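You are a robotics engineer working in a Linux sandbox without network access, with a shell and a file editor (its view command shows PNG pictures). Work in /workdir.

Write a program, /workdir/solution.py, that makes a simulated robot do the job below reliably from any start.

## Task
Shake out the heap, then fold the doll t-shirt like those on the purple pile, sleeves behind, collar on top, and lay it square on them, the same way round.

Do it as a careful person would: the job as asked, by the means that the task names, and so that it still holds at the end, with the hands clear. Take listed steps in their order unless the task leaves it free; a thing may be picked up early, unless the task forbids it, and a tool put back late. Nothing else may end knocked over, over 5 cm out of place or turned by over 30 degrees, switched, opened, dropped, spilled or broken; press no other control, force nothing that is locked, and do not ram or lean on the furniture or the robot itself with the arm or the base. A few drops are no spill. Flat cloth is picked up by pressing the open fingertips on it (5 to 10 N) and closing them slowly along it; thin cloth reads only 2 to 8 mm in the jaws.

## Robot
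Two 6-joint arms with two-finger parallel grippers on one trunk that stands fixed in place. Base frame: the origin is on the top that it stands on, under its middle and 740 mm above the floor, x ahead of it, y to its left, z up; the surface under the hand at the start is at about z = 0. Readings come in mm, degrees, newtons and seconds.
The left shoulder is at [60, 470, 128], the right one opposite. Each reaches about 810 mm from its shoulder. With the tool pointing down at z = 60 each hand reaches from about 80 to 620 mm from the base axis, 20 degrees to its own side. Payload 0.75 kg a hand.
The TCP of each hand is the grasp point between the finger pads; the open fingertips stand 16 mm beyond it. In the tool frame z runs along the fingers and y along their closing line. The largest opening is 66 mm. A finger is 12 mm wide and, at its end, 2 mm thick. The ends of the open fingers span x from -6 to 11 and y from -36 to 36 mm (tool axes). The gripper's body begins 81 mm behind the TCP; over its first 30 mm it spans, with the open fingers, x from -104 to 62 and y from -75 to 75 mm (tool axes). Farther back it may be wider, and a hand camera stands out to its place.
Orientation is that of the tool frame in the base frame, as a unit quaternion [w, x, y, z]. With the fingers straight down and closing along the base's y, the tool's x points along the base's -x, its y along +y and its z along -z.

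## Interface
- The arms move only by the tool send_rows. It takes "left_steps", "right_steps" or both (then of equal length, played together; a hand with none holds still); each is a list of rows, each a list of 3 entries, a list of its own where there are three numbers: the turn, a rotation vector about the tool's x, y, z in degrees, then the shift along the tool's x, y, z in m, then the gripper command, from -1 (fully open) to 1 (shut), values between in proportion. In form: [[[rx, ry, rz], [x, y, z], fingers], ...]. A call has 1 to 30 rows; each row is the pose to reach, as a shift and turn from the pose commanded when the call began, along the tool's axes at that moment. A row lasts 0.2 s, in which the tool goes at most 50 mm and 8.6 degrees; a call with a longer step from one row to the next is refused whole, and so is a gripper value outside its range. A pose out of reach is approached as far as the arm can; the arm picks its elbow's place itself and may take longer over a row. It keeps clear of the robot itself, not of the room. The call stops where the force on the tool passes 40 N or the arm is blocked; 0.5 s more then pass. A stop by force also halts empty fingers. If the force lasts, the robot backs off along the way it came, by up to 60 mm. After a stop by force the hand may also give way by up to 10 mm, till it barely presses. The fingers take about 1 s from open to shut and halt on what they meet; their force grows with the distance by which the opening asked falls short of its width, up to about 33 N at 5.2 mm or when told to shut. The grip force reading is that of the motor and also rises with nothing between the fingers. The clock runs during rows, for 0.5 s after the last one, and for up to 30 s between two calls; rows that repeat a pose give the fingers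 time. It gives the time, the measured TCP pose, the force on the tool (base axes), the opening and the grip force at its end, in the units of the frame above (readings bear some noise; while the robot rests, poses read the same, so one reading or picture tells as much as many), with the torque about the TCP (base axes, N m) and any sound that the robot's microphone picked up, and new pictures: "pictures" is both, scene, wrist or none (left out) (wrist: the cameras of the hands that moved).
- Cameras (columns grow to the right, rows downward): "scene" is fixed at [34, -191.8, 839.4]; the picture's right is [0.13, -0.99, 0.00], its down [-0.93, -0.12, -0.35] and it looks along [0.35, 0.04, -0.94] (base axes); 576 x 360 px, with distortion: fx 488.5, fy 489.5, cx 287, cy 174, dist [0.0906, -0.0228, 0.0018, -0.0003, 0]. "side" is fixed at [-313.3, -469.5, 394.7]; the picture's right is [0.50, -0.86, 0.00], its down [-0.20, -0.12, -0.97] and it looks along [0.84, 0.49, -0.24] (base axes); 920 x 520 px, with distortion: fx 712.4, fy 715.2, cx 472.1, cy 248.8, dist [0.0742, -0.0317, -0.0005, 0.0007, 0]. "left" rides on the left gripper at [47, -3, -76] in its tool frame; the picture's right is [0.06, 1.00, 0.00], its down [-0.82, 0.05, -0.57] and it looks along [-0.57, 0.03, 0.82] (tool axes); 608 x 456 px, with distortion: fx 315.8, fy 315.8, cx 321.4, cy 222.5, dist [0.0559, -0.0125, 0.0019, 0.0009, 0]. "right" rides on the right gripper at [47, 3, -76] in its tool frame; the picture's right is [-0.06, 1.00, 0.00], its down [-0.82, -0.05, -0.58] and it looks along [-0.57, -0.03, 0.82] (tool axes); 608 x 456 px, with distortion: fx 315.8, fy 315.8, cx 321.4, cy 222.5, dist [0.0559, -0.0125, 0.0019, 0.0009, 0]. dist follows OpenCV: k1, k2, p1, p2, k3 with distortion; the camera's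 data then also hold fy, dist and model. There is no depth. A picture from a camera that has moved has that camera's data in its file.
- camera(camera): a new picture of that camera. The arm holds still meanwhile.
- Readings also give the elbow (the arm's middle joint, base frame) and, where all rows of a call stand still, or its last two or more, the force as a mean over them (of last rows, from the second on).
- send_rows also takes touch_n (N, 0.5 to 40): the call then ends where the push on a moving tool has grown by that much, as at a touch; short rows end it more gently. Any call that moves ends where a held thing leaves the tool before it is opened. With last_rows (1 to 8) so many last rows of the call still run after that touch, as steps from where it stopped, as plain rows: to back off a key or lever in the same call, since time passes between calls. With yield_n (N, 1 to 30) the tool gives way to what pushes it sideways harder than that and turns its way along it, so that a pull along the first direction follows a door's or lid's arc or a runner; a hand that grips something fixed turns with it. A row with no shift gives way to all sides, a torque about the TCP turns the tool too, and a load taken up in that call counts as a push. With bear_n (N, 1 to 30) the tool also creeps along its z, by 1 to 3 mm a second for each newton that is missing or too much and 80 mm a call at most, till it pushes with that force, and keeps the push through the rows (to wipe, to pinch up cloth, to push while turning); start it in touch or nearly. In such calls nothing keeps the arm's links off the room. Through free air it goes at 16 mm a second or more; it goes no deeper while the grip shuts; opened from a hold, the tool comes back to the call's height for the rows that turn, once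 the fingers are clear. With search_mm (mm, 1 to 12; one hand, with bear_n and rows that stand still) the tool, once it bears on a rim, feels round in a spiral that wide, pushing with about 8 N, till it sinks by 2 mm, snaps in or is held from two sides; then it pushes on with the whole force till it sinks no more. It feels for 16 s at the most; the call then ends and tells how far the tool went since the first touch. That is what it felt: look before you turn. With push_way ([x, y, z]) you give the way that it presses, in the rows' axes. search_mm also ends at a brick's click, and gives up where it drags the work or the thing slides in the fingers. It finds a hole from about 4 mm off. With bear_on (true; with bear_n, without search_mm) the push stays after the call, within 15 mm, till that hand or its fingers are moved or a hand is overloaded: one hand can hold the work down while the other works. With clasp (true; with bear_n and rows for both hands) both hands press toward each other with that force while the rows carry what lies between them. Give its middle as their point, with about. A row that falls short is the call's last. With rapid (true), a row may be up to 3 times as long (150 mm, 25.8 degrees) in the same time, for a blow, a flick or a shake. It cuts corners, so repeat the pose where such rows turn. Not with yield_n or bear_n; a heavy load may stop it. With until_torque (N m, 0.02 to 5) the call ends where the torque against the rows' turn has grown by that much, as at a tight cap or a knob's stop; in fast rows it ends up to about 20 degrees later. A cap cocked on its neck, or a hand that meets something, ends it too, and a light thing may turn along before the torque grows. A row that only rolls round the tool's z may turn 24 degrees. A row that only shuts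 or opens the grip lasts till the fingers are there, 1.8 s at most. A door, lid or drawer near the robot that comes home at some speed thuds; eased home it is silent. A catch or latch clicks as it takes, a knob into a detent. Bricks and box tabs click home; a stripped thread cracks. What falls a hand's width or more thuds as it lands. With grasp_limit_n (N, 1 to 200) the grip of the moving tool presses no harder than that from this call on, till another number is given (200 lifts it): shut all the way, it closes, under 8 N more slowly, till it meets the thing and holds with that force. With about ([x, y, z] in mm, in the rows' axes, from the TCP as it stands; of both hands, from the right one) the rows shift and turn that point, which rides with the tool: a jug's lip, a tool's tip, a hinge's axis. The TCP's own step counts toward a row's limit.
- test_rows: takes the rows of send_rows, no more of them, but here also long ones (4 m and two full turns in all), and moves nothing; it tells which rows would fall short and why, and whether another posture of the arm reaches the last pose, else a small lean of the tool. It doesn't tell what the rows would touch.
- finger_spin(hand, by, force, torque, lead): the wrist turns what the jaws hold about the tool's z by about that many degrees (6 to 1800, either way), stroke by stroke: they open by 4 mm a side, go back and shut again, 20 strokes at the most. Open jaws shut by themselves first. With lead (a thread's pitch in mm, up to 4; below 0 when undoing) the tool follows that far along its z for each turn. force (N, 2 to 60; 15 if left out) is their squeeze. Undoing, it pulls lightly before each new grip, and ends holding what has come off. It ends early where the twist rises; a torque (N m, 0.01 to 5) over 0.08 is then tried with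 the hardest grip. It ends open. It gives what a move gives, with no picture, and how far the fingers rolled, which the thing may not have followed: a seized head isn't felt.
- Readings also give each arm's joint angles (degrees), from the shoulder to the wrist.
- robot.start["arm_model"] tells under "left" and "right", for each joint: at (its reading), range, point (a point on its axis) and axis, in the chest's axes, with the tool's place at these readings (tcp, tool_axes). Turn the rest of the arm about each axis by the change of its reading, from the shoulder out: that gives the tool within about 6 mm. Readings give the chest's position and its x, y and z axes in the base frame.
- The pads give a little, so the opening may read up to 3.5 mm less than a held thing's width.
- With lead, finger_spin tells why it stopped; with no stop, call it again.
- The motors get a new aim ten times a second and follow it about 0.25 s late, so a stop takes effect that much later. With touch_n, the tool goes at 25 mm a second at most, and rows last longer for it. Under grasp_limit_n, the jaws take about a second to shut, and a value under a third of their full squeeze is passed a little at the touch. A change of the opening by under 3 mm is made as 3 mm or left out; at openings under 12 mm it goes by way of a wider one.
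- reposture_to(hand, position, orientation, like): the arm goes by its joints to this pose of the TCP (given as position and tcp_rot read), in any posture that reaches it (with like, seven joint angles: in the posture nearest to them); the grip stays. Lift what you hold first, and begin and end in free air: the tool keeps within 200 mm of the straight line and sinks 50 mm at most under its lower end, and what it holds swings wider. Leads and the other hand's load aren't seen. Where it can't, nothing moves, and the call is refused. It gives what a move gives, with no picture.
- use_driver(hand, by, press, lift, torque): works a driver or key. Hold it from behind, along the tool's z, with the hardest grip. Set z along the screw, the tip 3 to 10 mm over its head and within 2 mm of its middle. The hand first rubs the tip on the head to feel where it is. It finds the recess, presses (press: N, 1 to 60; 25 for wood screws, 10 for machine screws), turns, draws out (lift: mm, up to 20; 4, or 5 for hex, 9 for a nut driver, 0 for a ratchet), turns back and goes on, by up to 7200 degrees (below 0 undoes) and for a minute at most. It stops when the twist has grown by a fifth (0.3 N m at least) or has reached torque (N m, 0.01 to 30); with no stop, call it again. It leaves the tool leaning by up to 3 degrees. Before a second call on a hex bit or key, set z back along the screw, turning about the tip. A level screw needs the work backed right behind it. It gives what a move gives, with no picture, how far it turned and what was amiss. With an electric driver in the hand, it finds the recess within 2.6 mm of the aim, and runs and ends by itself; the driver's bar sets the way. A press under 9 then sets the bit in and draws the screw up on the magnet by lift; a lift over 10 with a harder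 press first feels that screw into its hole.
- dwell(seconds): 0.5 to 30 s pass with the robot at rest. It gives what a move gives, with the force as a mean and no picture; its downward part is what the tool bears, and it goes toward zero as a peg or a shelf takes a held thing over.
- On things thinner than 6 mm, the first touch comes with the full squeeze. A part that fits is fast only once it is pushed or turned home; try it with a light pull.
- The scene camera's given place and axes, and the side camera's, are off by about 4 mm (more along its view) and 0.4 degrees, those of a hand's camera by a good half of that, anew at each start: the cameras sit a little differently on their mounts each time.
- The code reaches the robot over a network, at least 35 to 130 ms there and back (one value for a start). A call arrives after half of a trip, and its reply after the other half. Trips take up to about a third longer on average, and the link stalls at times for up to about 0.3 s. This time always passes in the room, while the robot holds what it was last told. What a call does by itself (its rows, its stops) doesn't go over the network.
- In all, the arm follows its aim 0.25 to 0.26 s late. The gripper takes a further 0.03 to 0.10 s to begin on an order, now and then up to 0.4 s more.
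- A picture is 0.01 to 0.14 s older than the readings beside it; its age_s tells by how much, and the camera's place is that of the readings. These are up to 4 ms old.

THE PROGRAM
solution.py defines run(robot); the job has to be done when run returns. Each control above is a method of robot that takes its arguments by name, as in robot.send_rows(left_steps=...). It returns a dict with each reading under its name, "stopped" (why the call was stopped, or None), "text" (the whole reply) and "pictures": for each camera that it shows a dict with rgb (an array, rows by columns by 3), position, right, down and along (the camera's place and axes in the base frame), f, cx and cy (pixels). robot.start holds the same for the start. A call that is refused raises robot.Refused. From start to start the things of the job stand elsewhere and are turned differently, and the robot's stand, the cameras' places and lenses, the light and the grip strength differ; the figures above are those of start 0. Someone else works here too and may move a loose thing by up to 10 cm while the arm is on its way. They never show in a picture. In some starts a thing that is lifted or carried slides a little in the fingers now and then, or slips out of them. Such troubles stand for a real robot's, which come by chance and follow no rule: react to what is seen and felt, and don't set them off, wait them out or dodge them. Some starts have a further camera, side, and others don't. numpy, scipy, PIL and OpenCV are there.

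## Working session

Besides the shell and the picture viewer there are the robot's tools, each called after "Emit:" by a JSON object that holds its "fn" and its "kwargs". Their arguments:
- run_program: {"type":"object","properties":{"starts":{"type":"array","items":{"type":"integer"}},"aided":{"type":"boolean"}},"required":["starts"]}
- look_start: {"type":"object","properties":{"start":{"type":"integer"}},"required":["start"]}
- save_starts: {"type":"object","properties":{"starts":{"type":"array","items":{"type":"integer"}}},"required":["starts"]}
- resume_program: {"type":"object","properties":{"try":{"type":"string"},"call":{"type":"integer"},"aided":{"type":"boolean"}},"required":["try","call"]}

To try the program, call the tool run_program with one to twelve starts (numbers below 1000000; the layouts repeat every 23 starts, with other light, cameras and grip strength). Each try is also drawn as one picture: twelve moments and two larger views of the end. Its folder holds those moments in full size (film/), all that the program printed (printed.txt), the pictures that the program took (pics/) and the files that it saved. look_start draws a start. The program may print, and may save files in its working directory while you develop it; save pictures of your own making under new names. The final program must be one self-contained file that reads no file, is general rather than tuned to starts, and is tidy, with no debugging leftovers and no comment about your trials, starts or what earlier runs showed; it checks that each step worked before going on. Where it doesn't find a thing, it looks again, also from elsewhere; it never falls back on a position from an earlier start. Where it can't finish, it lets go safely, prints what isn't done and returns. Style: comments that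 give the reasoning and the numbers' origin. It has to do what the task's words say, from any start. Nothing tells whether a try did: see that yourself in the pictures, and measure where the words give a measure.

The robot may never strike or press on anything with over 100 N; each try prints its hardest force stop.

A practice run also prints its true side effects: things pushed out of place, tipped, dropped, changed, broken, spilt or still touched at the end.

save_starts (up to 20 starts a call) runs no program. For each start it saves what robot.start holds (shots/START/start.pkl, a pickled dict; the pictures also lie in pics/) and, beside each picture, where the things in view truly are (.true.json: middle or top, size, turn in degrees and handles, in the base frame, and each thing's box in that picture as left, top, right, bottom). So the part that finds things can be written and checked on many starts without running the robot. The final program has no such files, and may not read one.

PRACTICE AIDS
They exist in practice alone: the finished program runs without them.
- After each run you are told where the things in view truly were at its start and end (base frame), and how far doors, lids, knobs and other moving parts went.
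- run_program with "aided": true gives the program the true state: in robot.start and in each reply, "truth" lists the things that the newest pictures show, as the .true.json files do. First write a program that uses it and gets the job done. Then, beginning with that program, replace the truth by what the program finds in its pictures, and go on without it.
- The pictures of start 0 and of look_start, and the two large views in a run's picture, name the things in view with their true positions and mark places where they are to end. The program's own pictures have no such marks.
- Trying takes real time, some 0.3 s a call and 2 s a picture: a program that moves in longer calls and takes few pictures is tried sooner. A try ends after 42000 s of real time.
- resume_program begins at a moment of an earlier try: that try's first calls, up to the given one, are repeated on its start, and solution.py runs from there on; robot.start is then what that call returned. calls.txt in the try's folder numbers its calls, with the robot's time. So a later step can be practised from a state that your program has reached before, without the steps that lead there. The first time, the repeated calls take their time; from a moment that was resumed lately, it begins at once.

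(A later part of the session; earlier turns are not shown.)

```bash
cd /workdir && ls runs | tail -15 && wc -l dev/main.py
```

```text
031_start15
031_start152
031_start25
032_start103
032_start110
032_start113
032_start114
032_start115
032_start116
032_start118
032_start119
032_start121
032_start122
032_start125
032_start15
987 dev/main.py
```

```bash
cd /workdir && sed -n 1,420p dev/main.py
```

```text
"""Shake out a doll t-shirt, fold it like those on the pile and lay it square on them.

The heap is lifted by its sleeves, shaken, laid face up and smoothed. Both sides are tucked under, which leaves a strip
with the sleeves behind. The strip is then lifted at its waist and drawn over the pile, which halves it, collar on top.
Folds in this cloth spring open unless two hands lead them, and the left hand cannot reach the pile's place, so the
pile is pushed to the strip for that step and pushed back afterwards.

Lengths are in mm and angles in degrees, in the base frame, unless a comment says otherwise.
"""
from collections import namedtuple

import cv2
import numpy as np
from scipy.spatial.transform import Rotation as Rot

#DEBUG


class Halt(Exception):
    """A step did not work."""


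# ---------------------------------------------------------------- geometry
UP = np.array([0.0, 0.0, 1.0])
NIL = np.zeros(2)


def unit(deg):
    return np.array([np.cos(np.radians(deg)), np.sin(np.radians(deg))])


def heading(v):
    return float(np.degrees(np.arctan2(v[1], v[0])))


def wrap(deg):
    return (deg + 180.0) % 360.0 - 180.0


def at(xy, z):
    return np.array([xy[0], xy[1], float(z)])


def leaning(lean):
    return cv2.Rodrigues(np.radians([lean[1], -lean[0], 0.0]))[0]


class Frame:
    """A place on the table. For a shirt, ahead is the way from hem to collar; its coordinates are (ahead, left)."""

    def __init__(self, origin, angle):
        self.origin, self.angle = np.array(origin, float), wrap(angle)
        self.ahead, self.left = unit(angle), unit(angle + 90.0)

    def place(self, points):
        return self.origin + np.asarray(points, float) @ np.array([self.ahead, self.left])

    def local(self, points):
        return (np.asarray(points, float) - self.origin) @ np.array([self.ahead, self.left]).T

    def toward(self, other, part):
        return Frame(self.origin + part * (other.origin - self.origin), self.angle + part * wrap(other.angle - self.angle))

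    def miss(self, other):
        """How far the other frame is off: ahead, to the left and in angle."""
        return np.append(self.local(other.origin), wrap(other.angle - self.angle))


class Pose(namedtuple('Pose', 'tip yaw lean width')):
    """A hand's pose: the point between the fingertips, the way that its camera faces (across the closing line), the
    tilt from straight down as a vector toward where the fingers point, and the opening."""

    @property
    def axes(self):
        c, s = unit(self.yaw)
        return leaning(self.lean) @ np.array([[-c, -s, 0.0], [-s, c, 0.0], [0.0, 0.0, -1.0]])

    def but(self, **changes):
        return self._replace(**changes)

    def shifted(self, xy, z=0.0):
        return self.but(tip=self.tip + at(xy, z))

    def raised(self, z):
        return self.shifted(NIL, z)

    def toward(self, other, part):
        return Pose(*(a + part * (b - a) for a, b in zip(self[:3], other[:3])), other.width)


# ---------------------------------------------------------------- the arms and their room
HANDS = ('left', 'right')
TIP, WIDEST = 16.0, 66.0  # fingertips beyond the TCP, and the largest opening, as specified
SHOULDER = {'left': np.array([60.0, 470.0, 128.0]), 'right': np.array([60.0, -470.0, 128.0])}
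UPPER_ARM, FOREARM, HAND = 306.0, 300.0, 216.0  # link lengths of the arm model; HAND is wrist to fingertips
# Balls (centre in tool axes from the fingertips, radius) that cover fingers, rail, camera, motor and wrist.
HAND_BALLS = np.array([[0, 0, -20, 18], [0, 20, -60, 25], [0, -20, -60, 25], [0, 48, -108, 30], [0, -48, -108, 30],
                       [0, 0, -115, 42], [52, 0, -92, 18], [-95, 0, -135, 38], [0, 0, -170, 42], [0, 0, -216, 48]], float)
# The workplace's fixtures: its two walls, the foot of the mast at the origin, the right arm's base plate, and the near
# corner of the leaflet, which leans on the back wall at 54 degrees.
BACK_WALL, SIDE_WALL, MAST_FOOT, BASE_PLATE, LEAFLET = 690.0, -630.0, 55.0, 105.0, (490.0, 122.0)


def radial(hand, xy):
    return heading(np.asarray(xy[:2]) - SHOULDER[hand][:2])


def elbow_of(hand, wrist):
    d = wrist - SHOULDER[hand]
    r, span = np.hypot(d[0], d[1]), np.linalg.norm(d)
    cosine = (span ** 2 + UPPER_ARM ** 2 - FOREARM ** 2) / (2 * span * UPPER_ARM)
    rise = np.arctan2(d[2], r) + np.arccos(np.clip(cosine, -1, 1))
    return SHOULDER[hand] + UPPER_ARM * at(d[:2] / r * np.cos(rise), np.sin(rise))


def wrist_angles(hand, pose):
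    """The wrist's bend, the tool's roll, and how far the tool dips under the forearm's line."""
    _, closing, along = pose.axes.T
    wrist = pose.tip - HAND * along
    forearm = (wrist - elbow_of(hand, wrist)) / FOREARM
    dip = along @ np.cross(at(unit(radial(hand, wrist) + 90.0), 0.0), forearm)
    hinge = np.cross(forearm, along)
    return np.degrees([np.arccos(np.clip(along @ forearm, -1, 1)),
                       np.arctan2(np.cross(hinge, closing) @ along, hinge @ closing), np.arcsin(np.clip(dip, -1, 1))])


def strain(hand, pose):
    """0 where the arm takes the pose with ease, else roughly how many mm it is beyond that."""
    axes = pose.axes
    wrist = pose.tip - HAND * axes[:, 2]
    elbow = elbow_of(hand, wrist)
    bend, _, dip = wrist_angles(hand, pose)
    lowest = (pose.tip[2] + HAND_BALLS[3:, :3] @ axes[2] - HAND_BALLS[3:, 3]).min()
    excess = (np.linalg.norm(wrist - SHOULDER[hand]) - 585.0,  # 20 short of the stretched arm
              150.0 - np.linalg.norm((wrist - SHOULDER[hand])[:2]),  # nearer, the hand meets its own arm
              4.0 * (bend - 120.0),  # the wrist's stop
              4.0 * (15.0 - dip),  # near a straight wrist the forearm spins round
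              -512.0 - elbow[1], 240.0 - elbow[2],  # the elbow stays off the side wall and over the things on the table
              22.0 - lowest)  # the hand's body stays over the cloth
    return sum(max(0.0, e) for e in excess)


def eased(hand, pose):
    """The pose, leant toward or away from the shoulder just enough to be in easy reach."""
    least = strain(hand, pose)
    best, outward = pose, unit(radial(hand, pose.tip))
    for extra in sorted(np.arange(-50.0, 76.0, 1.5), key=abs):
        if least == 0:
            break
        option = pose.but(lean=pose.lean + extra * outward)
        excess = strain(hand, option)
        if excess < least:
            least, best = excess, option
    return best


def balls(hand, pose):
    centres = pose.tip + HAND_BALLS[:, :3] @ pose.axes.T
    forearm = np.linspace(centres[-1], elbow_of(hand, centres[-1]), 5)[1:]
    return np.vstack([centres, forearm]), np.append(HAND_BALLS[:, 3], [38.0] * 4)


def clearance(left, right):
    (a, ra), (b, rb) = balls('left', left), balls('right', right)
    return (np.linalg.norm(a[:, None] - b, axis=-1) - ra[:, None] - rb).min()


def room(hand, pose):
    """The gap from hand and forearm to the fixtures. The mast leans backward above its foot."""
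    centres, radii = balls(hand, pose)
    x, y, z = centres.T
    mast = np.hypot(x + 0.25 * np.maximum(z - 100.0, 0.0), y) - MAST_FOOT
    leaflet = np.maximum(0.81 * (LEAFLET[0] - x) + 0.59 * z, LEAFLET[1] - y)
    return (np.min([mast, leaflet, y - SIDE_WALL, BACK_WALL - x], axis=0) - radii).min()


def rows_between(a, b, step, turn):
    ra, rb = a.axes, b.axes
    shift = np.linalg.norm(b.tip - a.tip - TIP * (rb[:, 2] - ra[:, 2]))
    return max(1, int(np.ceil(max(shift / step, np.degrees(Rot.from_matrix(ra.T @ rb).magnitude()) / turn))))


class Arms:
    """Moves the hands through poses. Rows count from the commanded pose, so that pose is tracked here."""

    def __init__(self, robot):
        self.robot = robot
        self.reading = dict(robot.start)
        self.pose = {hand: self.measured(hand) for hand in HANDS}
        self.offset = {hand: NIL for hand in HANDS}  # from a place on the scene camera's map to where the hand finds it

    def width(self, hand):
        return self.reading[hand + '_grip_width']

    def measured(self, hand):
        w, x, y, z = self.reading[hand + '_tcp_rot']
        axes = Rot.from_quat([x, y, z, w]).as_matrix()
        tip = np.array(self.reading[hand + '_position']) + TIP * axes[:, 2]
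        lean = np.degrees(np.arccos(np.clip(-axes[2, 2], -1, 1))) * unit(heading(axes[:, 2]))
        yaw = heading(leaning(lean).T @ axes[:, 1]) - 90.0
        return Pose(tip, radial(hand, tip) + wrap(yaw - radial(hand, tip)), lean, self.width(hand))

    def picture(self, camera):
        reply = self.robot.camera(camera=camera)
        self.reading.update(reply)
        return reply['pictures'][camera]

    def steps(self, hand, poses):
        base = self.pose[hand].axes
        origin = self.pose[hand].tip - TIP * base[:, 2]
        return [[np.degrees(Rot.from_matrix(base.T @ pose.axes).as_rotvec()).tolist(),
                 (base.T @ (pose.tip - TIP * pose.axes[:, 2] - origin) / 1000.0).tolist(),
                 float(np.clip(1.0 - 2.0 * pose.width / WIDEST, -1, 1))] for pose in poses]

    def play(self, rows, **options):
        """Send one pose a row for each hand; False where the robot stopped early."""
        audit(self, rows)
        for first in range(0, len(next(iter(rows.values()))), 30):
            batch = {hand: poses[first:first + 30] for hand, poses in rows.items()}
            try:
                reply = self.robot.send_rows(**{hand + '_steps': self.steps(hand, batch[hand]) for hand in batch}, **options)
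            except self.robot.Refused as why:
                raise Halt(f'a move was refused: {why}')
            self.reading.update(reply)
            note(reply)
            cut_short = reply['stopped'] or 'out of reach' in reply['text']
            for hand, poses in batch.items():
                self.pose[hand] = poses[-1]
                if cut_short:
                    self.pose[hand] = self.measured(hand).but(width=poses[0].width)
                elif 'bear_n' in options:  # the command has crept to about 7 mm below the touch
                    self.pose[hand] = poses[-1].but(tip=at(poses[-1].tip, self.measured(hand).tip[2] - 7.0))
            if cut_short:
                return False
        return True

    def attempt(self, ways, step=45.0, rest=0, **options):
        """Go through each hand's poses, leg by leg together, at most step mm and 8.4 degrees a row."""
        rows = {hand: [self.pose[hand]] for hand in ways}
        for leg in range(max(len(way) for way in ways.values())):
            start = {hand: rows[hand][-1] for hand in ways}
            goal = {hand: eased(hand, way[min(leg, len(way) - 1)]) for hand, way in ways.items()}
            count = max(max(rows_between(start[hand], goal[hand], 0.95 * step, 7.5),
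                            int(abs(goal[hand].yaw - start[hand].yaw) / 7.5)) for hand in ways)
            for part in np.arange(1, count + 1) / count:
                last = {hand: rows[hand][-1] for hand in ways}
                aim = {hand: eased(hand, start[hand].toward(goal[hand], part)) for hand in ways}
                pieces = max(rows_between(last[hand], aim[hand], step, 8.4) for hand in ways)
                for hand in ways:
                    rows[hand] += [last[hand].toward(aim[hand], (k + 1) / pieces) for k in range(pieces)]
        return self.play({hand: poses[1:] + poses[-1:] * rest for hand, poses in rows.items()}, **options)

    def move(self, ways, **options):
        if not self.attempt(ways, **options):
            raise Halt('a move was stopped: ' + str(self.reading['stopped'] or 'out of reach'))

    def settle(self, hands, rise):
        """The soft joints stop some mm short of a pose: ask for as much more as they are off, on the way to this rise."""
        lags = {hand: np.clip(self.pose[hand].tip - self.measured(hand).tip, -12, 12) for hand in hands}
        self.move({hand: [self.pose[hand].shifted(lag, rise)] for hand, lag in lags.items()})

    def press(self, rows, force):
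        """Play rows while the fingertips bear down on what is under them."""
        down = np.mean([self.pose[hand].axes.T @ -UP for hand in rows], axis=0)
        return self.play(rows, bear_n=force, push_way=(down / np.linalg.norm(down)).tolist())

    def pinch(self, hands):
        """Gather flat cloth: a second to build up 7 N, then close slowly, with a slight shift that keeps rows short."""
        parts = [0.0] * 5 + [0.14, 0.28, 0.42, 0.56, 0.68] + [1.0] * 4
        poses = {hand: self.pose[hand] for hand in hands}
        if not self.press({hand: [pose.shifted((4.0 * part - 2.0) * unit(pose.yaw + 90.0)).but(width=(1 - part) * pose.width)
                                  for part in parts] for hand, pose in poses.items()}, 7.0):
            self.press({hand: [self.pose[hand].but(width=0.0)] * 5 for hand in hands}, 7.0)


# Out of the scene camera's sight of the working area; ALOFT also bares the right side, where the pile lies.
PARK = {'left': Pose(np.array([300.0, 390.0, 190.0]), -20.0, NIL, 44.0),
        'right': Pose(np.array([380.0, -480.0, 190.0]), 0.0, NIL, 44.0)}
ALOFT = Pose(np.array([450.0, -505.0, 360.0]), 0.0, np.array([45.0, 0.0]), WIDEST)


def park(arms, aloft=False):
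    """Rise over everything on the table (the full pile is 75 high), then draw aside."""
    goals = dict(PARK, right=ALOFT) if aloft else PARK
    arms.move({hand: [pose.but(tip=at(pose.tip, max(pose.tip[2], 95.0))), goals[hand]] for hand, pose in arms.pose.items()},
              step=48)


# ---------------------------------------------------------------- seeing: pictures become maps of the table
CELL = 2.0
ORIGIN = np.array([0.0, -660.0])
GRID = np.stack(np.meshgrid(np.arange(370) * CELL, np.arange(500) * CELL, indexing='ij'), -1) + ORIGIN
NOTHING = np.zeros(GRID.shape[:2], bool)


def project(picture, points):
    d = points - picture['position']
    depth = d @ picture['along']
    x, y = d @ picture['right'] / np.maximum(depth, 1), d @ picture['down'] / np.maximum(depth, 1)
    k1, k2, p1, p2, k3 = picture.get('dist', np.zeros(5))
    r2 = np.minimum(x * x + y * y, 2.5)  # farther out the lens's polynomial would fold back into the picture
    gain = 1 + r2 * (k1 + r2 * (k2 + r2 * k3))
    u = picture['cx'] + picture['f'] * (x * gain + 2 * p1 * x * y + p2 * (r2 + 2 * x * x))
    v = picture['cy'] + picture.get('fy', picture['f']) * (y * gain + p1 * (r2 + 2 * y * y) + 2 * p2 * x * y)
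    return np.where(depth > 1, u, -1).astype(np.float32), v.astype(np.float32)


class View:
    """What a picture shows of a level plane at this height. Cells that are neither cloth nor wood are unknown."""
    LAYERS = ('purple', 'orange', 'cloth', 'wood')

    def __init__(self, picture, height, offset=NIL, hidden=NOTHING):
        self.camera, self.height = np.array(picture['position']), height
        u, v = project(picture, np.dstack([GRID + offset, np.full(GRID.shape[:2], height)]))
        rgb = cv2.GaussianBlur(picture['rgb'].astype(np.float32), (0, 0), 0.6)
        self.inside = (u >= 0) & (v >= 0) & (u <= rgb.shape[1] - 1) & (v <= rgb.shape[0] - 1)
        # Ratios of colours do not change with shade. log(blue / green) is about 0.5 on the cloth, 0 on the robot,
        # -0.3 on the wood and below -0.5 on the print; log(red / blue) is 0.5 on the wood and over 0.9 on the print.
        tone = np.log(cv2.remap(rgb, u, v, cv2.INTER_LINEAR) + 4.0)
        blue, red, shown = tone[..., 2] - tone[..., 1], tone[..., 0] - tone[..., 1], self.inside & ~hidden
        self.purple = shown & (blue > 0.14) & (red > 0.08)
        self.orange = shown & (blue < -0.42) & (red - blue > 0.84)
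        self.cloth = self.purple | self.orange | (shown & (red > 0.36))
        self.wood = shown & ~self.cloth & (blue < -0.12) & (tone[..., 1] > np.log(64.0))

    @property
    def known(self):
        return self.cloth | self.wood

    def fill(self, other):
        for layer in self.LAYERS + ('inside',):
            setattr(self, layer, np.where(self.inside, getattr(self, layer), getattr(other, layer)))


def sample(field, points):
    index = np.clip(np.round((points - ORIGIN) / CELL).astype(int), 0, np.array(field.shape) - 1)
    return field[index[..., 0], index[..., 1]]


def depth_map(mask, known=True):
    """Distance to the mask's edge, positive inside. Borders with unknown cells do not count as its edge."""
    inside, outside = (cv2.distanceTransform(m.astype(np.uint8), cv2.DIST_L2, 5) for m in (mask | np.logical_not(known), ~mask))
    return CELL * np.clip(np.where(mask, inside, -outside), -100, 100)


def blobs(mask, least):
    """The mask's connected parts of at least this area, largest first, without specks and holes."""
    mask = cv2.morphologyEx(mask.astype(np.uint8), cv2.MORPH_OPEN, cv2.getStructuringElement(cv2.MORPH_ELLIPSE, (5, 5)))
    contours = sorted(cv2.findContours(mask, cv2.RETR_EXTERNAL, cv2.CHAIN_APPROX_NONE)[0], key=cv2.contourArea, reverse=True)
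    return [cv2.drawContours(np.zeros_like(mask), [contour], -1, 1, -1) > 0
            for contour in contours if cv2.contourArea(contour) * CELL ** 2 >= least]


def purple_things(view):
    return [blob for blob in blobs(view.cloth, 3000.0) if (view.purple & blob).sum() > 0.4 * blob.sum()]


def outline(mask):
    contour = max(cv2.findContours(mask.astype(np.uint8), cv2.RETR_EXTERNAL, cv2.CHAIN_APPROX_NONE)[0], key=len)
    return contour[:, 0, ::-1] * CELL + ORIGIN


def offset_between(view, other, xy, radius, reach):
    """The shift from where one view has the purple round xy to where the other has it, and how well they then agree.

    Arms and cameras are each off by some mm. A hand's camera shares its hand's error, so its view is the one to aim by.
    """
    cells = int(reach / CELL)
    seen = (2 * other.purple.astype(np.float32) - 1) * other.known * (np.linalg.norm(GRID - xy[:2], axis=-1) < radius)
    i, j = np.nonzero(seen)
    if not len(i):
        return NIL, 0.0
    expected = np.pad(np.clip(depth_map(view.purple, view.known) / 4.0, -1, 1) * view.known, cells).astype(np.float32)
    window = np.s_[i.min():i.max() + 1 + 2 * cells, j.min():j.max() + 1 + 2 * cells]
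    seen = seen[i.min():i.max() + 1, j.min():j.max() + 1]
    overlap = cv2.matchTemplate(np.abs(expected[window]), np.abs(seen), cv2.TM_CCORR)
    score = cv2.matchTemplate(expected[window], seen, cv2.TM_CCORR) / np.maximum(overlap, 0.3 * len(i))
    shifts = -CELL * np.stack(np.meshgrid(*[np.arange(-cells, cells + 1)] * 2, indexing='ij'), -1)
    # Along a straight edge all shifts fit alike; the small price on length then picks the shortest.
    best = np.unravel_index(np.argmax(score - 0.09 * (shifts ** 2).sum(-1) / reach ** 2), score.shape)
    return shifts[best], float(score[best])


def overlook(arms, hand, spot):
    """A picture of the spot by the hand's camera, which sees it 24 degrees off the tool's axis, just over the fingers."""
    out, distance = radial(hand, spot), np.linalg.norm(spot - SHOULDER[hand][:2])
    stand = np.clip(distance - 100.0, 260.0, 560.0)
    lean = np.degrees(np.arctan2(distance - stand, 210.0)) - 24.0
    arms.move({hand: [Pose(at(SHOULDER[hand][:2] + stand * unit(out), 210.0), out, lean * unit(out), WIDEST)]}, step=48)
    return arms.picture(hand)


# ---------------------------------------------------------------- seeing: patterns fitted to the maps
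def mirrored(side):
    return [(a, -b) for a, b in reversed(side)]


def edge_points(line):
    """Points and outward normals along a line that runs anticlockwise round the cloth."""
    points, normals = [], []
    for a, b in zip(np.array(line[:-1], float), np.array(line[1:], float)):
        length = np.linalg.norm(b - a)
        count = max(2, int(length / 10))
        points += [a + (b - a) * (k + 0.5) / count for k in range(count)]
        normals += [np.array([b[1] - a[1], a[0] - b[0]]) / length] * count
    return np.array(points), np.array(normals)


def fit_edges(parts, centre, reach, angles):
    """The frame in which lines best match the edges of their masks, and the mean misfit.

    parts holds (mask, known, line). The first line's middle is sought within reach of centre.
    """
    patterns = [edge_points(line) for _, _, line in parts]
    anchor = patterns[0][0].mean(0)
    probes = [(np.where(known, depth_map(mask, known), np.nan),
               np.vstack([points - 4 * normals, points + 4 * normals]) - anchor, np.repeat([4.0, -4.0], len(points)))
              for (mask, known, _), (points, normals) in zip(parts, patterns)]

    def misfit(spots, angle):  # a stray edge counts 15 at most and an unknown one 4, as a poor match
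```

```bash
cd /workdir && sed -n 420,720p dev/main.py
```

```text
    def misfit(spots, angle):  # a stray edge counts 15 at most and an unknown one 4, as a poor match
        turning = np.array([unit(angle), unit(angle + 90.0)])
        errors = np.hstack([np.abs(sample(depth, spots[:, None] + points @ turning) - wanted) for depth, points, wanted in probes])
        return np.nan_to_num(np.minimum(errors, 15.0), nan=4.0).mean(1)

    def best_of(centre, reach, step, choices):
        spots = centre + np.stack(np.meshgrid(*[np.arange(-reach, reach + 0.1, step)] * 2), -1).reshape(-1, 2)
        table = np.array([misfit(spots, angle) for angle in choices])
        k, n = np.unravel_index(table.argmin(), table.shape)
        return table[k, n], spots[n], choices[k]

    _, spot, angle = best_of(centre, reach, 7.0, angles)
    cost, spot, angle = best_of(spot, 9.0, 1.5, angle + np.arange(-6.0, 6.1, 1.0))
    return Frame(Frame(spot, angle).place(-anchor), angle), float(cost)


def fit_near(parts, guess, reach, swing):
    centre = guess.place(edge_points(parts[0][2])[0].mean(0))
    return fit_edges(parts, centre, reach, guess.angle + np.arange(-swing, swing + 1.0, 6.0))


# The shirt's pattern, measured on it as it lies flat, from the middle between the collar's two points.
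LENGTH, HALF_WIDTH = 338.0, 128.0
COLLAR_SIDE = [(-9.0, 18.0), (0.0, 41.0), (-20.0, 74.0)]
COLLAR = mirrored(COLLAR_SIDE) + COLLAR_SIDE
# A folded shirt of the pile and its print, from its middle. Each is 20 thick, and its face is rounded.
FOLDED_SIDE = [(74.0, 15.0), (84.0, 38.0), (72.0, 52.0), (66.0, 72.0), (40.0, 80.0), (-66.0, 73.0), (-86.0, 59.0)]
PRINT_SIDE = [(-25.0, 28.0), (-45.0, 46.0), (-72.0, 46.0), (-86.0, 32.0)]
Look = namedtuple('Look', 'face rim mark')  # the height of the top face's rim, its outline and the print's
PILE = Look(33.0, *(mirrored(side) + side + mirrored(side)[:1] for side in (FOLDED_SIDE, PRINT_SIDE)))
STACK_FACE = 60.0  # with the new shirt on it

Sight = namedtuple('Sight', 'view mask')
Shirt = namedtuple('Shirt', 'frame length misfit')


def footprint(pile, margin):
    return (np.abs(pile.local(GRID)) < np.array([82.0, 82.0]) + margin).all(-1)


def see_shirt(arms, pile, height, spots=()):
    """The loose shirt: the largest purple thing beside the pile. A hand looks at spots that the scene camera misses."""
    park(arms)
    hidden = footprint(pile, 20.0)
    view = View(arms.picture('scene'), height, hidden=hidden)
    truths(arms, 'LOOK')
    for spot in spots:
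        if sample(depth_map(view.inside), spot) < 10.0:
            hand = 'left' if spot[1] > -60.0 else 'right'
            picture = overlook(arms, hand, spot)
            offset, _ = offset_between(view, View(picture, height, hidden=hidden), spot, 230.0, 32.0)
            log(' fill', spot, offset, _)
            view.fill(View(picture, height, offset, hidden))
            park(arms)
    found = purple_things(view)
    if not found:
        raise Halt('the shirt is not to be seen')
    return Sight(view, found[0])


def see_lying(arms, pile, guess, height, left=HALF_WIDTH, right=HALF_WIDTH):
    """Find collar and hem of the shirt that lies near the guess, with its sides so far from its middle."""
    spots = guess.place([(0.0, 0.0), (-15.0, 65.0), (-15.0, -65.0), (-LENGTH, left), (-LENGTH, -right)])
    sight = see_shirt(arms, pile, height, spots)
    collar, collar_misfit = fit_near([(sight.mask, sight.view.known, COLLAR)], guess, 42.0, 18.0)
    edge = Frame(collar.origin, guess.angle).local(outline(sight.mask))
    length = -edge[np.abs(edge[:, 1]) < 8.0, 0].min(initial=0.0)
    skirt = [(70.0, left), (0.0, left), (0.0, -right), (70.0, -right)]
    hem, hem_misfit = fit_near([(sight.mask, sight.view.known, skirt)], Frame(collar.origin - length * guess.ahead, guess.angle), 56.0, 18.0)
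    axis = collar.origin - hem.origin
    log('lying', collar.origin, collar.angle, collar_misfit, '|', hem.origin, hem.angle, hem_misfit, '|', heading(axis), np.linalg.norm(axis))
    return sight, Shirt(Frame(collar.origin, heading(axis)), float(np.linalg.norm(axis)), max(collar_misfit, hem_misfit))


def top_face(view, mask):
    """The mask without the side that the camera sees under the face, which takes up two thirds of the height."""
    side = (view.camera[:2] - GRID) * 0.67 * view.height / view.camera[2]
    return mask & sample(mask | ~view.known, GRID + side)


def fit_pile(view, look):
    """Fits of the look round each print in the view, as (frame, misfit)."""
    for mark in blobs(view.orange, 1200.0):  # a quarter of a print
        near = view.cloth & (np.linalg.norm(GRID - GRID[mark].mean(0), axis=-1) < 190.0)
        if (view.purple & near).sum() > mark.sum():
            known = view.wood | near
            yield fit_edges([(top_face(view, near), known, look.rim), (mark, known, look.mark)], GRID[near].mean(0), 63.0,
                            np.arange(0.0, 360.0, 6.0))


def see_pile(arms, look, guess=None, hidden=NOTHING):
    """The pile by the scene camera or, where that shows too little of it, by the right hand's: first from over the
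    guess, then from over three spots that cover the arm's reach between them."""
    park(arms, aloft=True)
    for spot in [None] + ([guess.origin] if guess else []) + [(350.0, -440.0), (350.0, -280.0), (520.0, -420.0)]:
        view = View(arms.picture('scene') if spot is None else overlook(arms, 'right', np.array(spot)), look.face, hidden=hidden)
        pile, misfit = min(fit_pile(view, look), key=lambda fit: fit[1], default=(None, np.inf))
        log('PILE', *(() if pile is None else (pile.origin, pile.angle, misfit, view.known[footprint(pile, 0.0)].mean())))
        truths(arms, ' rel', pile)
        if misfit < 7.0 and view.known[footprint(pile, 0.0)].mean() > 0.65:
            return pile
    raise Halt('the pile is not to be seen')


def learn_look(arms, pile):
    """The look of the pile with the new shirt on it, by which it is followed from now on."""
    park(arms, aloft=True)
    view = View(arms.picture('scene'), STACK_FACE, hidden=~footprint(pile, 90.0))
    things, marks = purple_things(view), blobs(view.orange, 1200.0)
    if not things or not marks:
        raise Halt('the folded shirt is not to be seen')
    lines = []
    for mask in (top_face(view, things[0]), marks[0]):
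        corners = cv2.approxPolyDP(pile.local(outline(mask)).astype(np.float32), 3.0, True)[:, 0]
        corners = corners[::1 if cv2.contourArea(corners, oriented=True) > 0 else -1]
        lines.append(np.vstack([corners, corners[:1]]))
    log('STACK', lines[0].astype(int).tolist())
    return Look(STACK_FACE, *lines)


# ---------------------------------------------------------------- pinching, carrying and letting go
Grasp = namedtuple('Grasp', 'pose spot cost')
# The jaws read 0 when empty, 1.4 on a fold of one ply, 3 to 5 on one of front and back, and 6 to 8 with a flap as well.
EMPTY, TWO_PLIES, FOUR_PLIES = 0.5, 2.2, 5.3


def grasp_options(hand, mask, spot, closings, facing, width):
    """Pinches near the spot, best first: along one of the closing directions, with the camera within 90 degrees of
    facing, and with the fingers' whole way on the cloth, even if they land 5 mm off."""
    depth = depth_map(mask)
    centres = spot + np.stack(np.meshgrid(*[np.arange(-40.0, 41.0, 2.0)] * 2), -1).reshape(-1, 2)
    options = []
    for closing in closings:
        line = np.linspace(-width / 2, width / 2, 12)[:, None] * unit(closing)
        cost = np.linalg.norm(centres - spot, axis=1)
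        for side in (-11.0, 0.0, 11.0):
            under = sample(depth, centres[:, None] + line + side * unit(closing + 90.0))
            cost += 2.0 * np.maximum(0.0, (under <= 0).mean(1) * width - 4.0)
            if len(closings) > 1:  # where there is a choice, stay along the edge, off the heap's other layers
                cost += 0.15 * under.max(1)
        centre = centres[cost.argmin()]
        twist = wrap(facing + (closing - facing) % 180.0 - 90.0 - radial(hand, centre))
        yaw = radial(hand, centre) + twist
        for tilt in np.arange(-35.0, 51.0, 5.0):  # tilted about the closing line, so that both fingertips touch
            pose = Pose(at(centre, 0.0), yaw, tilt * unit(yaw), width)
            excess = strain(hand, pose.raised(3.0))  # up to 20 is eased by a lean of 5 degrees, which a pinch bears
            if abs(twist) < 148 and abs(wrist_angles(hand, pose)[1]) < 155 and room(hand, pose) > 10 and excess < 20:
                options.append(Grasp(pose, spot, cost.min() + 0.03 * abs(twist) + 0.004 * (tilt - 5.0) ** 2 + excess))
    return sorted(options, key=lambda grasp: grasp.cost)


def choose(options):
    pairs = sorted(((a, b) for a in options['left'] for b in options['right']), key=lambda p: p[0].cost + p[1].cost)
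    for left, right in pairs[:3000]:
        if clearance(left.pose, right.pose) > 40:
            return {'left': left, 'right': right}
    raise Halt('the two hands cannot both reach the shirt')


def take(arms, sight, options, plies=TWO_PLIES, height=0.0):
    """Pinch the cloth with both hands, again where they hold too little. Returns where on the map they hold it."""
    grasps = choose(options)
    log(' grasp', [(hand, g.pose.tip[:2], round(g.pose.yaw), g.pose.lean) for hand, g in grasps.items()])
    arms.move({hand: [grasp.pose.raised(95.0), grasp.pose.raised(35.0 + height)] for hand, grasp in grasps.items()})
    aims = {}
    for hand, (pose, _, _) in grasps.items():
        if pose.lean @ unit(pose.yaw) < 27.0:  # tilted more, the camera looks too flat, and the last offset serves
            offset, match = offset_between(sight.view, View(arms.picture(hand), sight.view.height), pose.tip, 60.0, 24.0)
            log(' offset', hand, offset, match * 100)
            if match < 0.6:
                raise Halt('the shirt is no longer where it was seen')
            arms.offset[hand] = offset
        # Under the press the soft arm slides outward and along its lean.
        aims[hand] = pose.shifted(arms.offset[hand] - 2.0 * unit(radial(hand, pose.tip)) - 0.1 * pose.lean)
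    for enough in (plies, plies, EMPTY):
        arms.move({hand: [aim.raised(18.0 + height)] for hand, aim in aims.items()})
        arms.settle(aims, -8.0)
        arms.pinch(aims)
        rep(arms, 'pinch', aims)
        log('  miss', [arms.measured(hand).tip[:2] - arms.offset[hand] - grasps[hand].pose.tip[:2] for hand in aims])
        aims = {hand: aim for hand, aim in aims.items() if arms.width(hand) < enough}
        if not aims:
            return {hand: arms.measured(hand).tip[:2] - arms.offset[hand] for hand in HANDS}
        for hand, aim in aims.items():  # wider, and toward the cloth's edge, where its plies join
            closing = unit(aim.yaw + 90.0)
            nudge = np.clip((grasps[hand].spot - grasps[hand].pose.tip[:2]) @ closing, -5.0, 5.0)
            aims[hand] = aim.shifted(nudge * closing).but(width=aim.width + 6.0)
        opened = {hand: arms.pose[hand].but(width=aim.width) for hand, aim in aims.items()}
        arms.move({hand: [opened[hand].raised(10.0), opened[hand].raised(30.0), aim.raised(30.0 + height)] for hand, aim in aims.items()})
    raise Halt('the fingers closed empty')


def carry(arms, ways, **options):
    arms.move(ways, **options)
    if min(arms.width(hand) for hand in ways) < EMPTY:
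        raise Halt('the shirt slipped from the fingers')


def together(*stations):
    return {hand: [station[hand] for station in stations] for hand in HANDS}


def let_go(arms, aways):
    """Open just enough to free the fold, and leave by the given way, so that the fingers do not lift it again."""
    opened = {hand: arms.pose[hand].but(width=28.0) for hand in aways}
    arms.move({hand: [opened[hand], opened[hand].shifted(5.0 * away, 2.0), opened[hand].shifted(17.0 * away, 45.0)]
               for hand, away in aways.items()}, step=16)


def slip_off(arms, back):
    """Leave a fold that the leaning fingers lie under: open about the lower finger and draw out sideways."""
    ways = {}
    for hand, pose in arms.pose.items():
        upper = pose.axes[:, 1] * np.sign(pose.axes[2, 1])
        opened = pose.but(tip=pose.tip + 12.0 * abs(upper[2]) * upper, width=30.0)
        ways[hand] = [opened, opened.shifted(24.0 * back, 14.0), opened.shifted(26.0 * back, 50.0)]
    arms.move(ways, step=12)


def release(arms, floor):
    """After a failed step: lower whatever is still held to this height, let go of it and draw the hands clear."""
    holding = {hand: pose for hand, pose in arms.pose.items() if pose.width == 0 and arms.width(hand) >= EMPTY}
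    if holding:
        arms.attempt({hand: [pose.but(tip=at(pose.tip, min(pose.tip[2], floor)))] for hand, pose in holding.items()}, step=30)
    arms.attempt({hand: [pose.but(width=44.0)] for hand, pose in arms.pose.items()}, rest=2)
    park(arms)


def press_and_slide(arms, rows):
    """Slide cloth with 5 N on the open fingertips of both hands. The poses lie a row apart, 10 mm over the touch."""
    arms.move({hand: [poses[0].raised(75.0), poses[0]] for hand, poses in rows.items()})
    if not arms.press({hand: [eased(hand, pose) for pose in poses[:1] * 4 + poses + poses[-1:]] for hand, poses in rows.items()}, 5.0):
        raise Halt('a hand was stopped on the cloth')
    rep(arms, 'slid')


# ---------------------------------------------------------------- shaking out and smoothing
# Where the shirt is spread: lying across in front of the robot, so that the left hand has both shoulders in reach and
# the right hand both corners of the hem.
SPREAD = Frame((345.0, 98.0), 75.0)
SPAN = 172.0  # half the distance between the pinches on the cuffs that leaves the shirt just taut


def abreast(centre, z, half, turn=0.0, leans=(24.0, 24.0)):
    """Both hands shut, facing each other on a line that is turned so far from the base's y."""
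    out = unit(90.0 + turn)
    return {hand: Pose(at(np.array(centre) + side * half * out, z), turn - side * 90.0, -side * inward * out, 0.0)
            for hand, side, inward in zip(HANDS, (1, -1), leans)}


def shake_out(arms, sight):
    """Take the heap by its two farthest ends, where the sleeves stick out; lift, shake and lay it down."""
    edge = outline(sight.mask)
    spans = np.linalg.norm(edge[:, None] - edge, axis=-1)
    ends = sorted(edge[list(np.unravel_index(spans.argmax(), spans.shape))], key=lambda p: -p[1])
    # The fingers close along the cuffs, roughly across the line between the ends; along it they catch the body too.
    closings = heading(ends[0] - ends[1]) + np.arange(90.0, 151.0, 10.0)
    take(arms, sight, {hand: grasp_options(hand, sight.mask, end, closings, radial(hand, end), 42.0) for hand, end in zip(HANDS, ends)})
    # One hand rises first, which draws its sleeve out of the heap without winding the body round the other.
    # At a height of 380 the shirt hangs free.
    left, right = (arms.pose[hand] for hand in HANDS)
    top = abreast((320, -45), 380, SPAN)
    carry(arms, {'right': [right.raised(70.0), abreast((360, -45), 250, 125)['right'], abreast((330, -45), 380, 125)['right'], top['right']],
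                 'left': [left.raised(22.0), abreast((330, -45), 25, 70)['left'], abreast((330, -45), 115, 75)['left'], top['left']]})
    high = {hand: eased(hand, pose.raised(40.0)) for hand, pose in arms.pose.items()}
    carry(arms, together(high))
    carry(arms, {hand: [pose.raised(z) for z in (-100.0, -100.0, 0.0, 0.0) * 2 + (-40.0,)] for hand, pose in high.items()},
          step=140, rapid=True, rest=2)
    rep(arms, 'shaken')
    # The hem touches down first and trails. The hands overshoot and come back, so that the yoke, which hangs over the
    # line between the cuffs, lands flat; the slack that this leaves is a pleat across the chest.
    way = [abreast((310, -70), 340, SPAN, part * SPREAD.angle, (12.0, 12.0)) for part in (0.33, 0.67)]
    way += [abreast(SPREAD.place([ahead, 0]), z, half, SPREAD.angle, (-4.0, 0.0))
            for ahead, z, half in ((-205, 300, SPAN), (-197, 230, SPAN), (8, 100, SPAN), (-95, 12, SPAN + 4))]
    carry(arms, together(*way))
    rep(arms, 'laid')
    let_go(arms, {'left': SPREAD.left, 'right': -SPREAD.left})


def smooth(arms, shirt):
    """One hand holds the collar down while the other wipes the hem away by the missing length and 24 mm for slip."""
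    frame = shirt.frame
    holder = Pose(at(frame.place([-28.0, 0.0]), 10.0), frame.angle - 180.0, -31.0 * frame.ahead, 62.0)
    wiper = Pose(at(frame.place([32.0 - shirt.length, 0.0]), 10.0), frame.angle, 31.0 * frame.ahead, 62.0)
    pulls = np.arange(0.0, LENGTH - shirt.length + 30.0, 12.0)
    press_and_slide(arms, {'left': [holder] * len(pulls), 'right': [wiper.shifted(-pull * frame.ahead) for pull in pulls]})


def spread(arms, pile):
    shake_out(arms, see_shirt(arms, pile, 3.0))
    frame = SPREAD
    for _ in range(3):
        sight, shirt = see_lying(arms, pile, frame, 3.0)
        if shirt.misfit > 7.0:
            break
        if shirt.length > LENGTH - 16.0:
            return sight, shirt
        smooth(arms, shirt)
        frame = shirt.frame
    raise Halt('the shirt does not lie flat')
```

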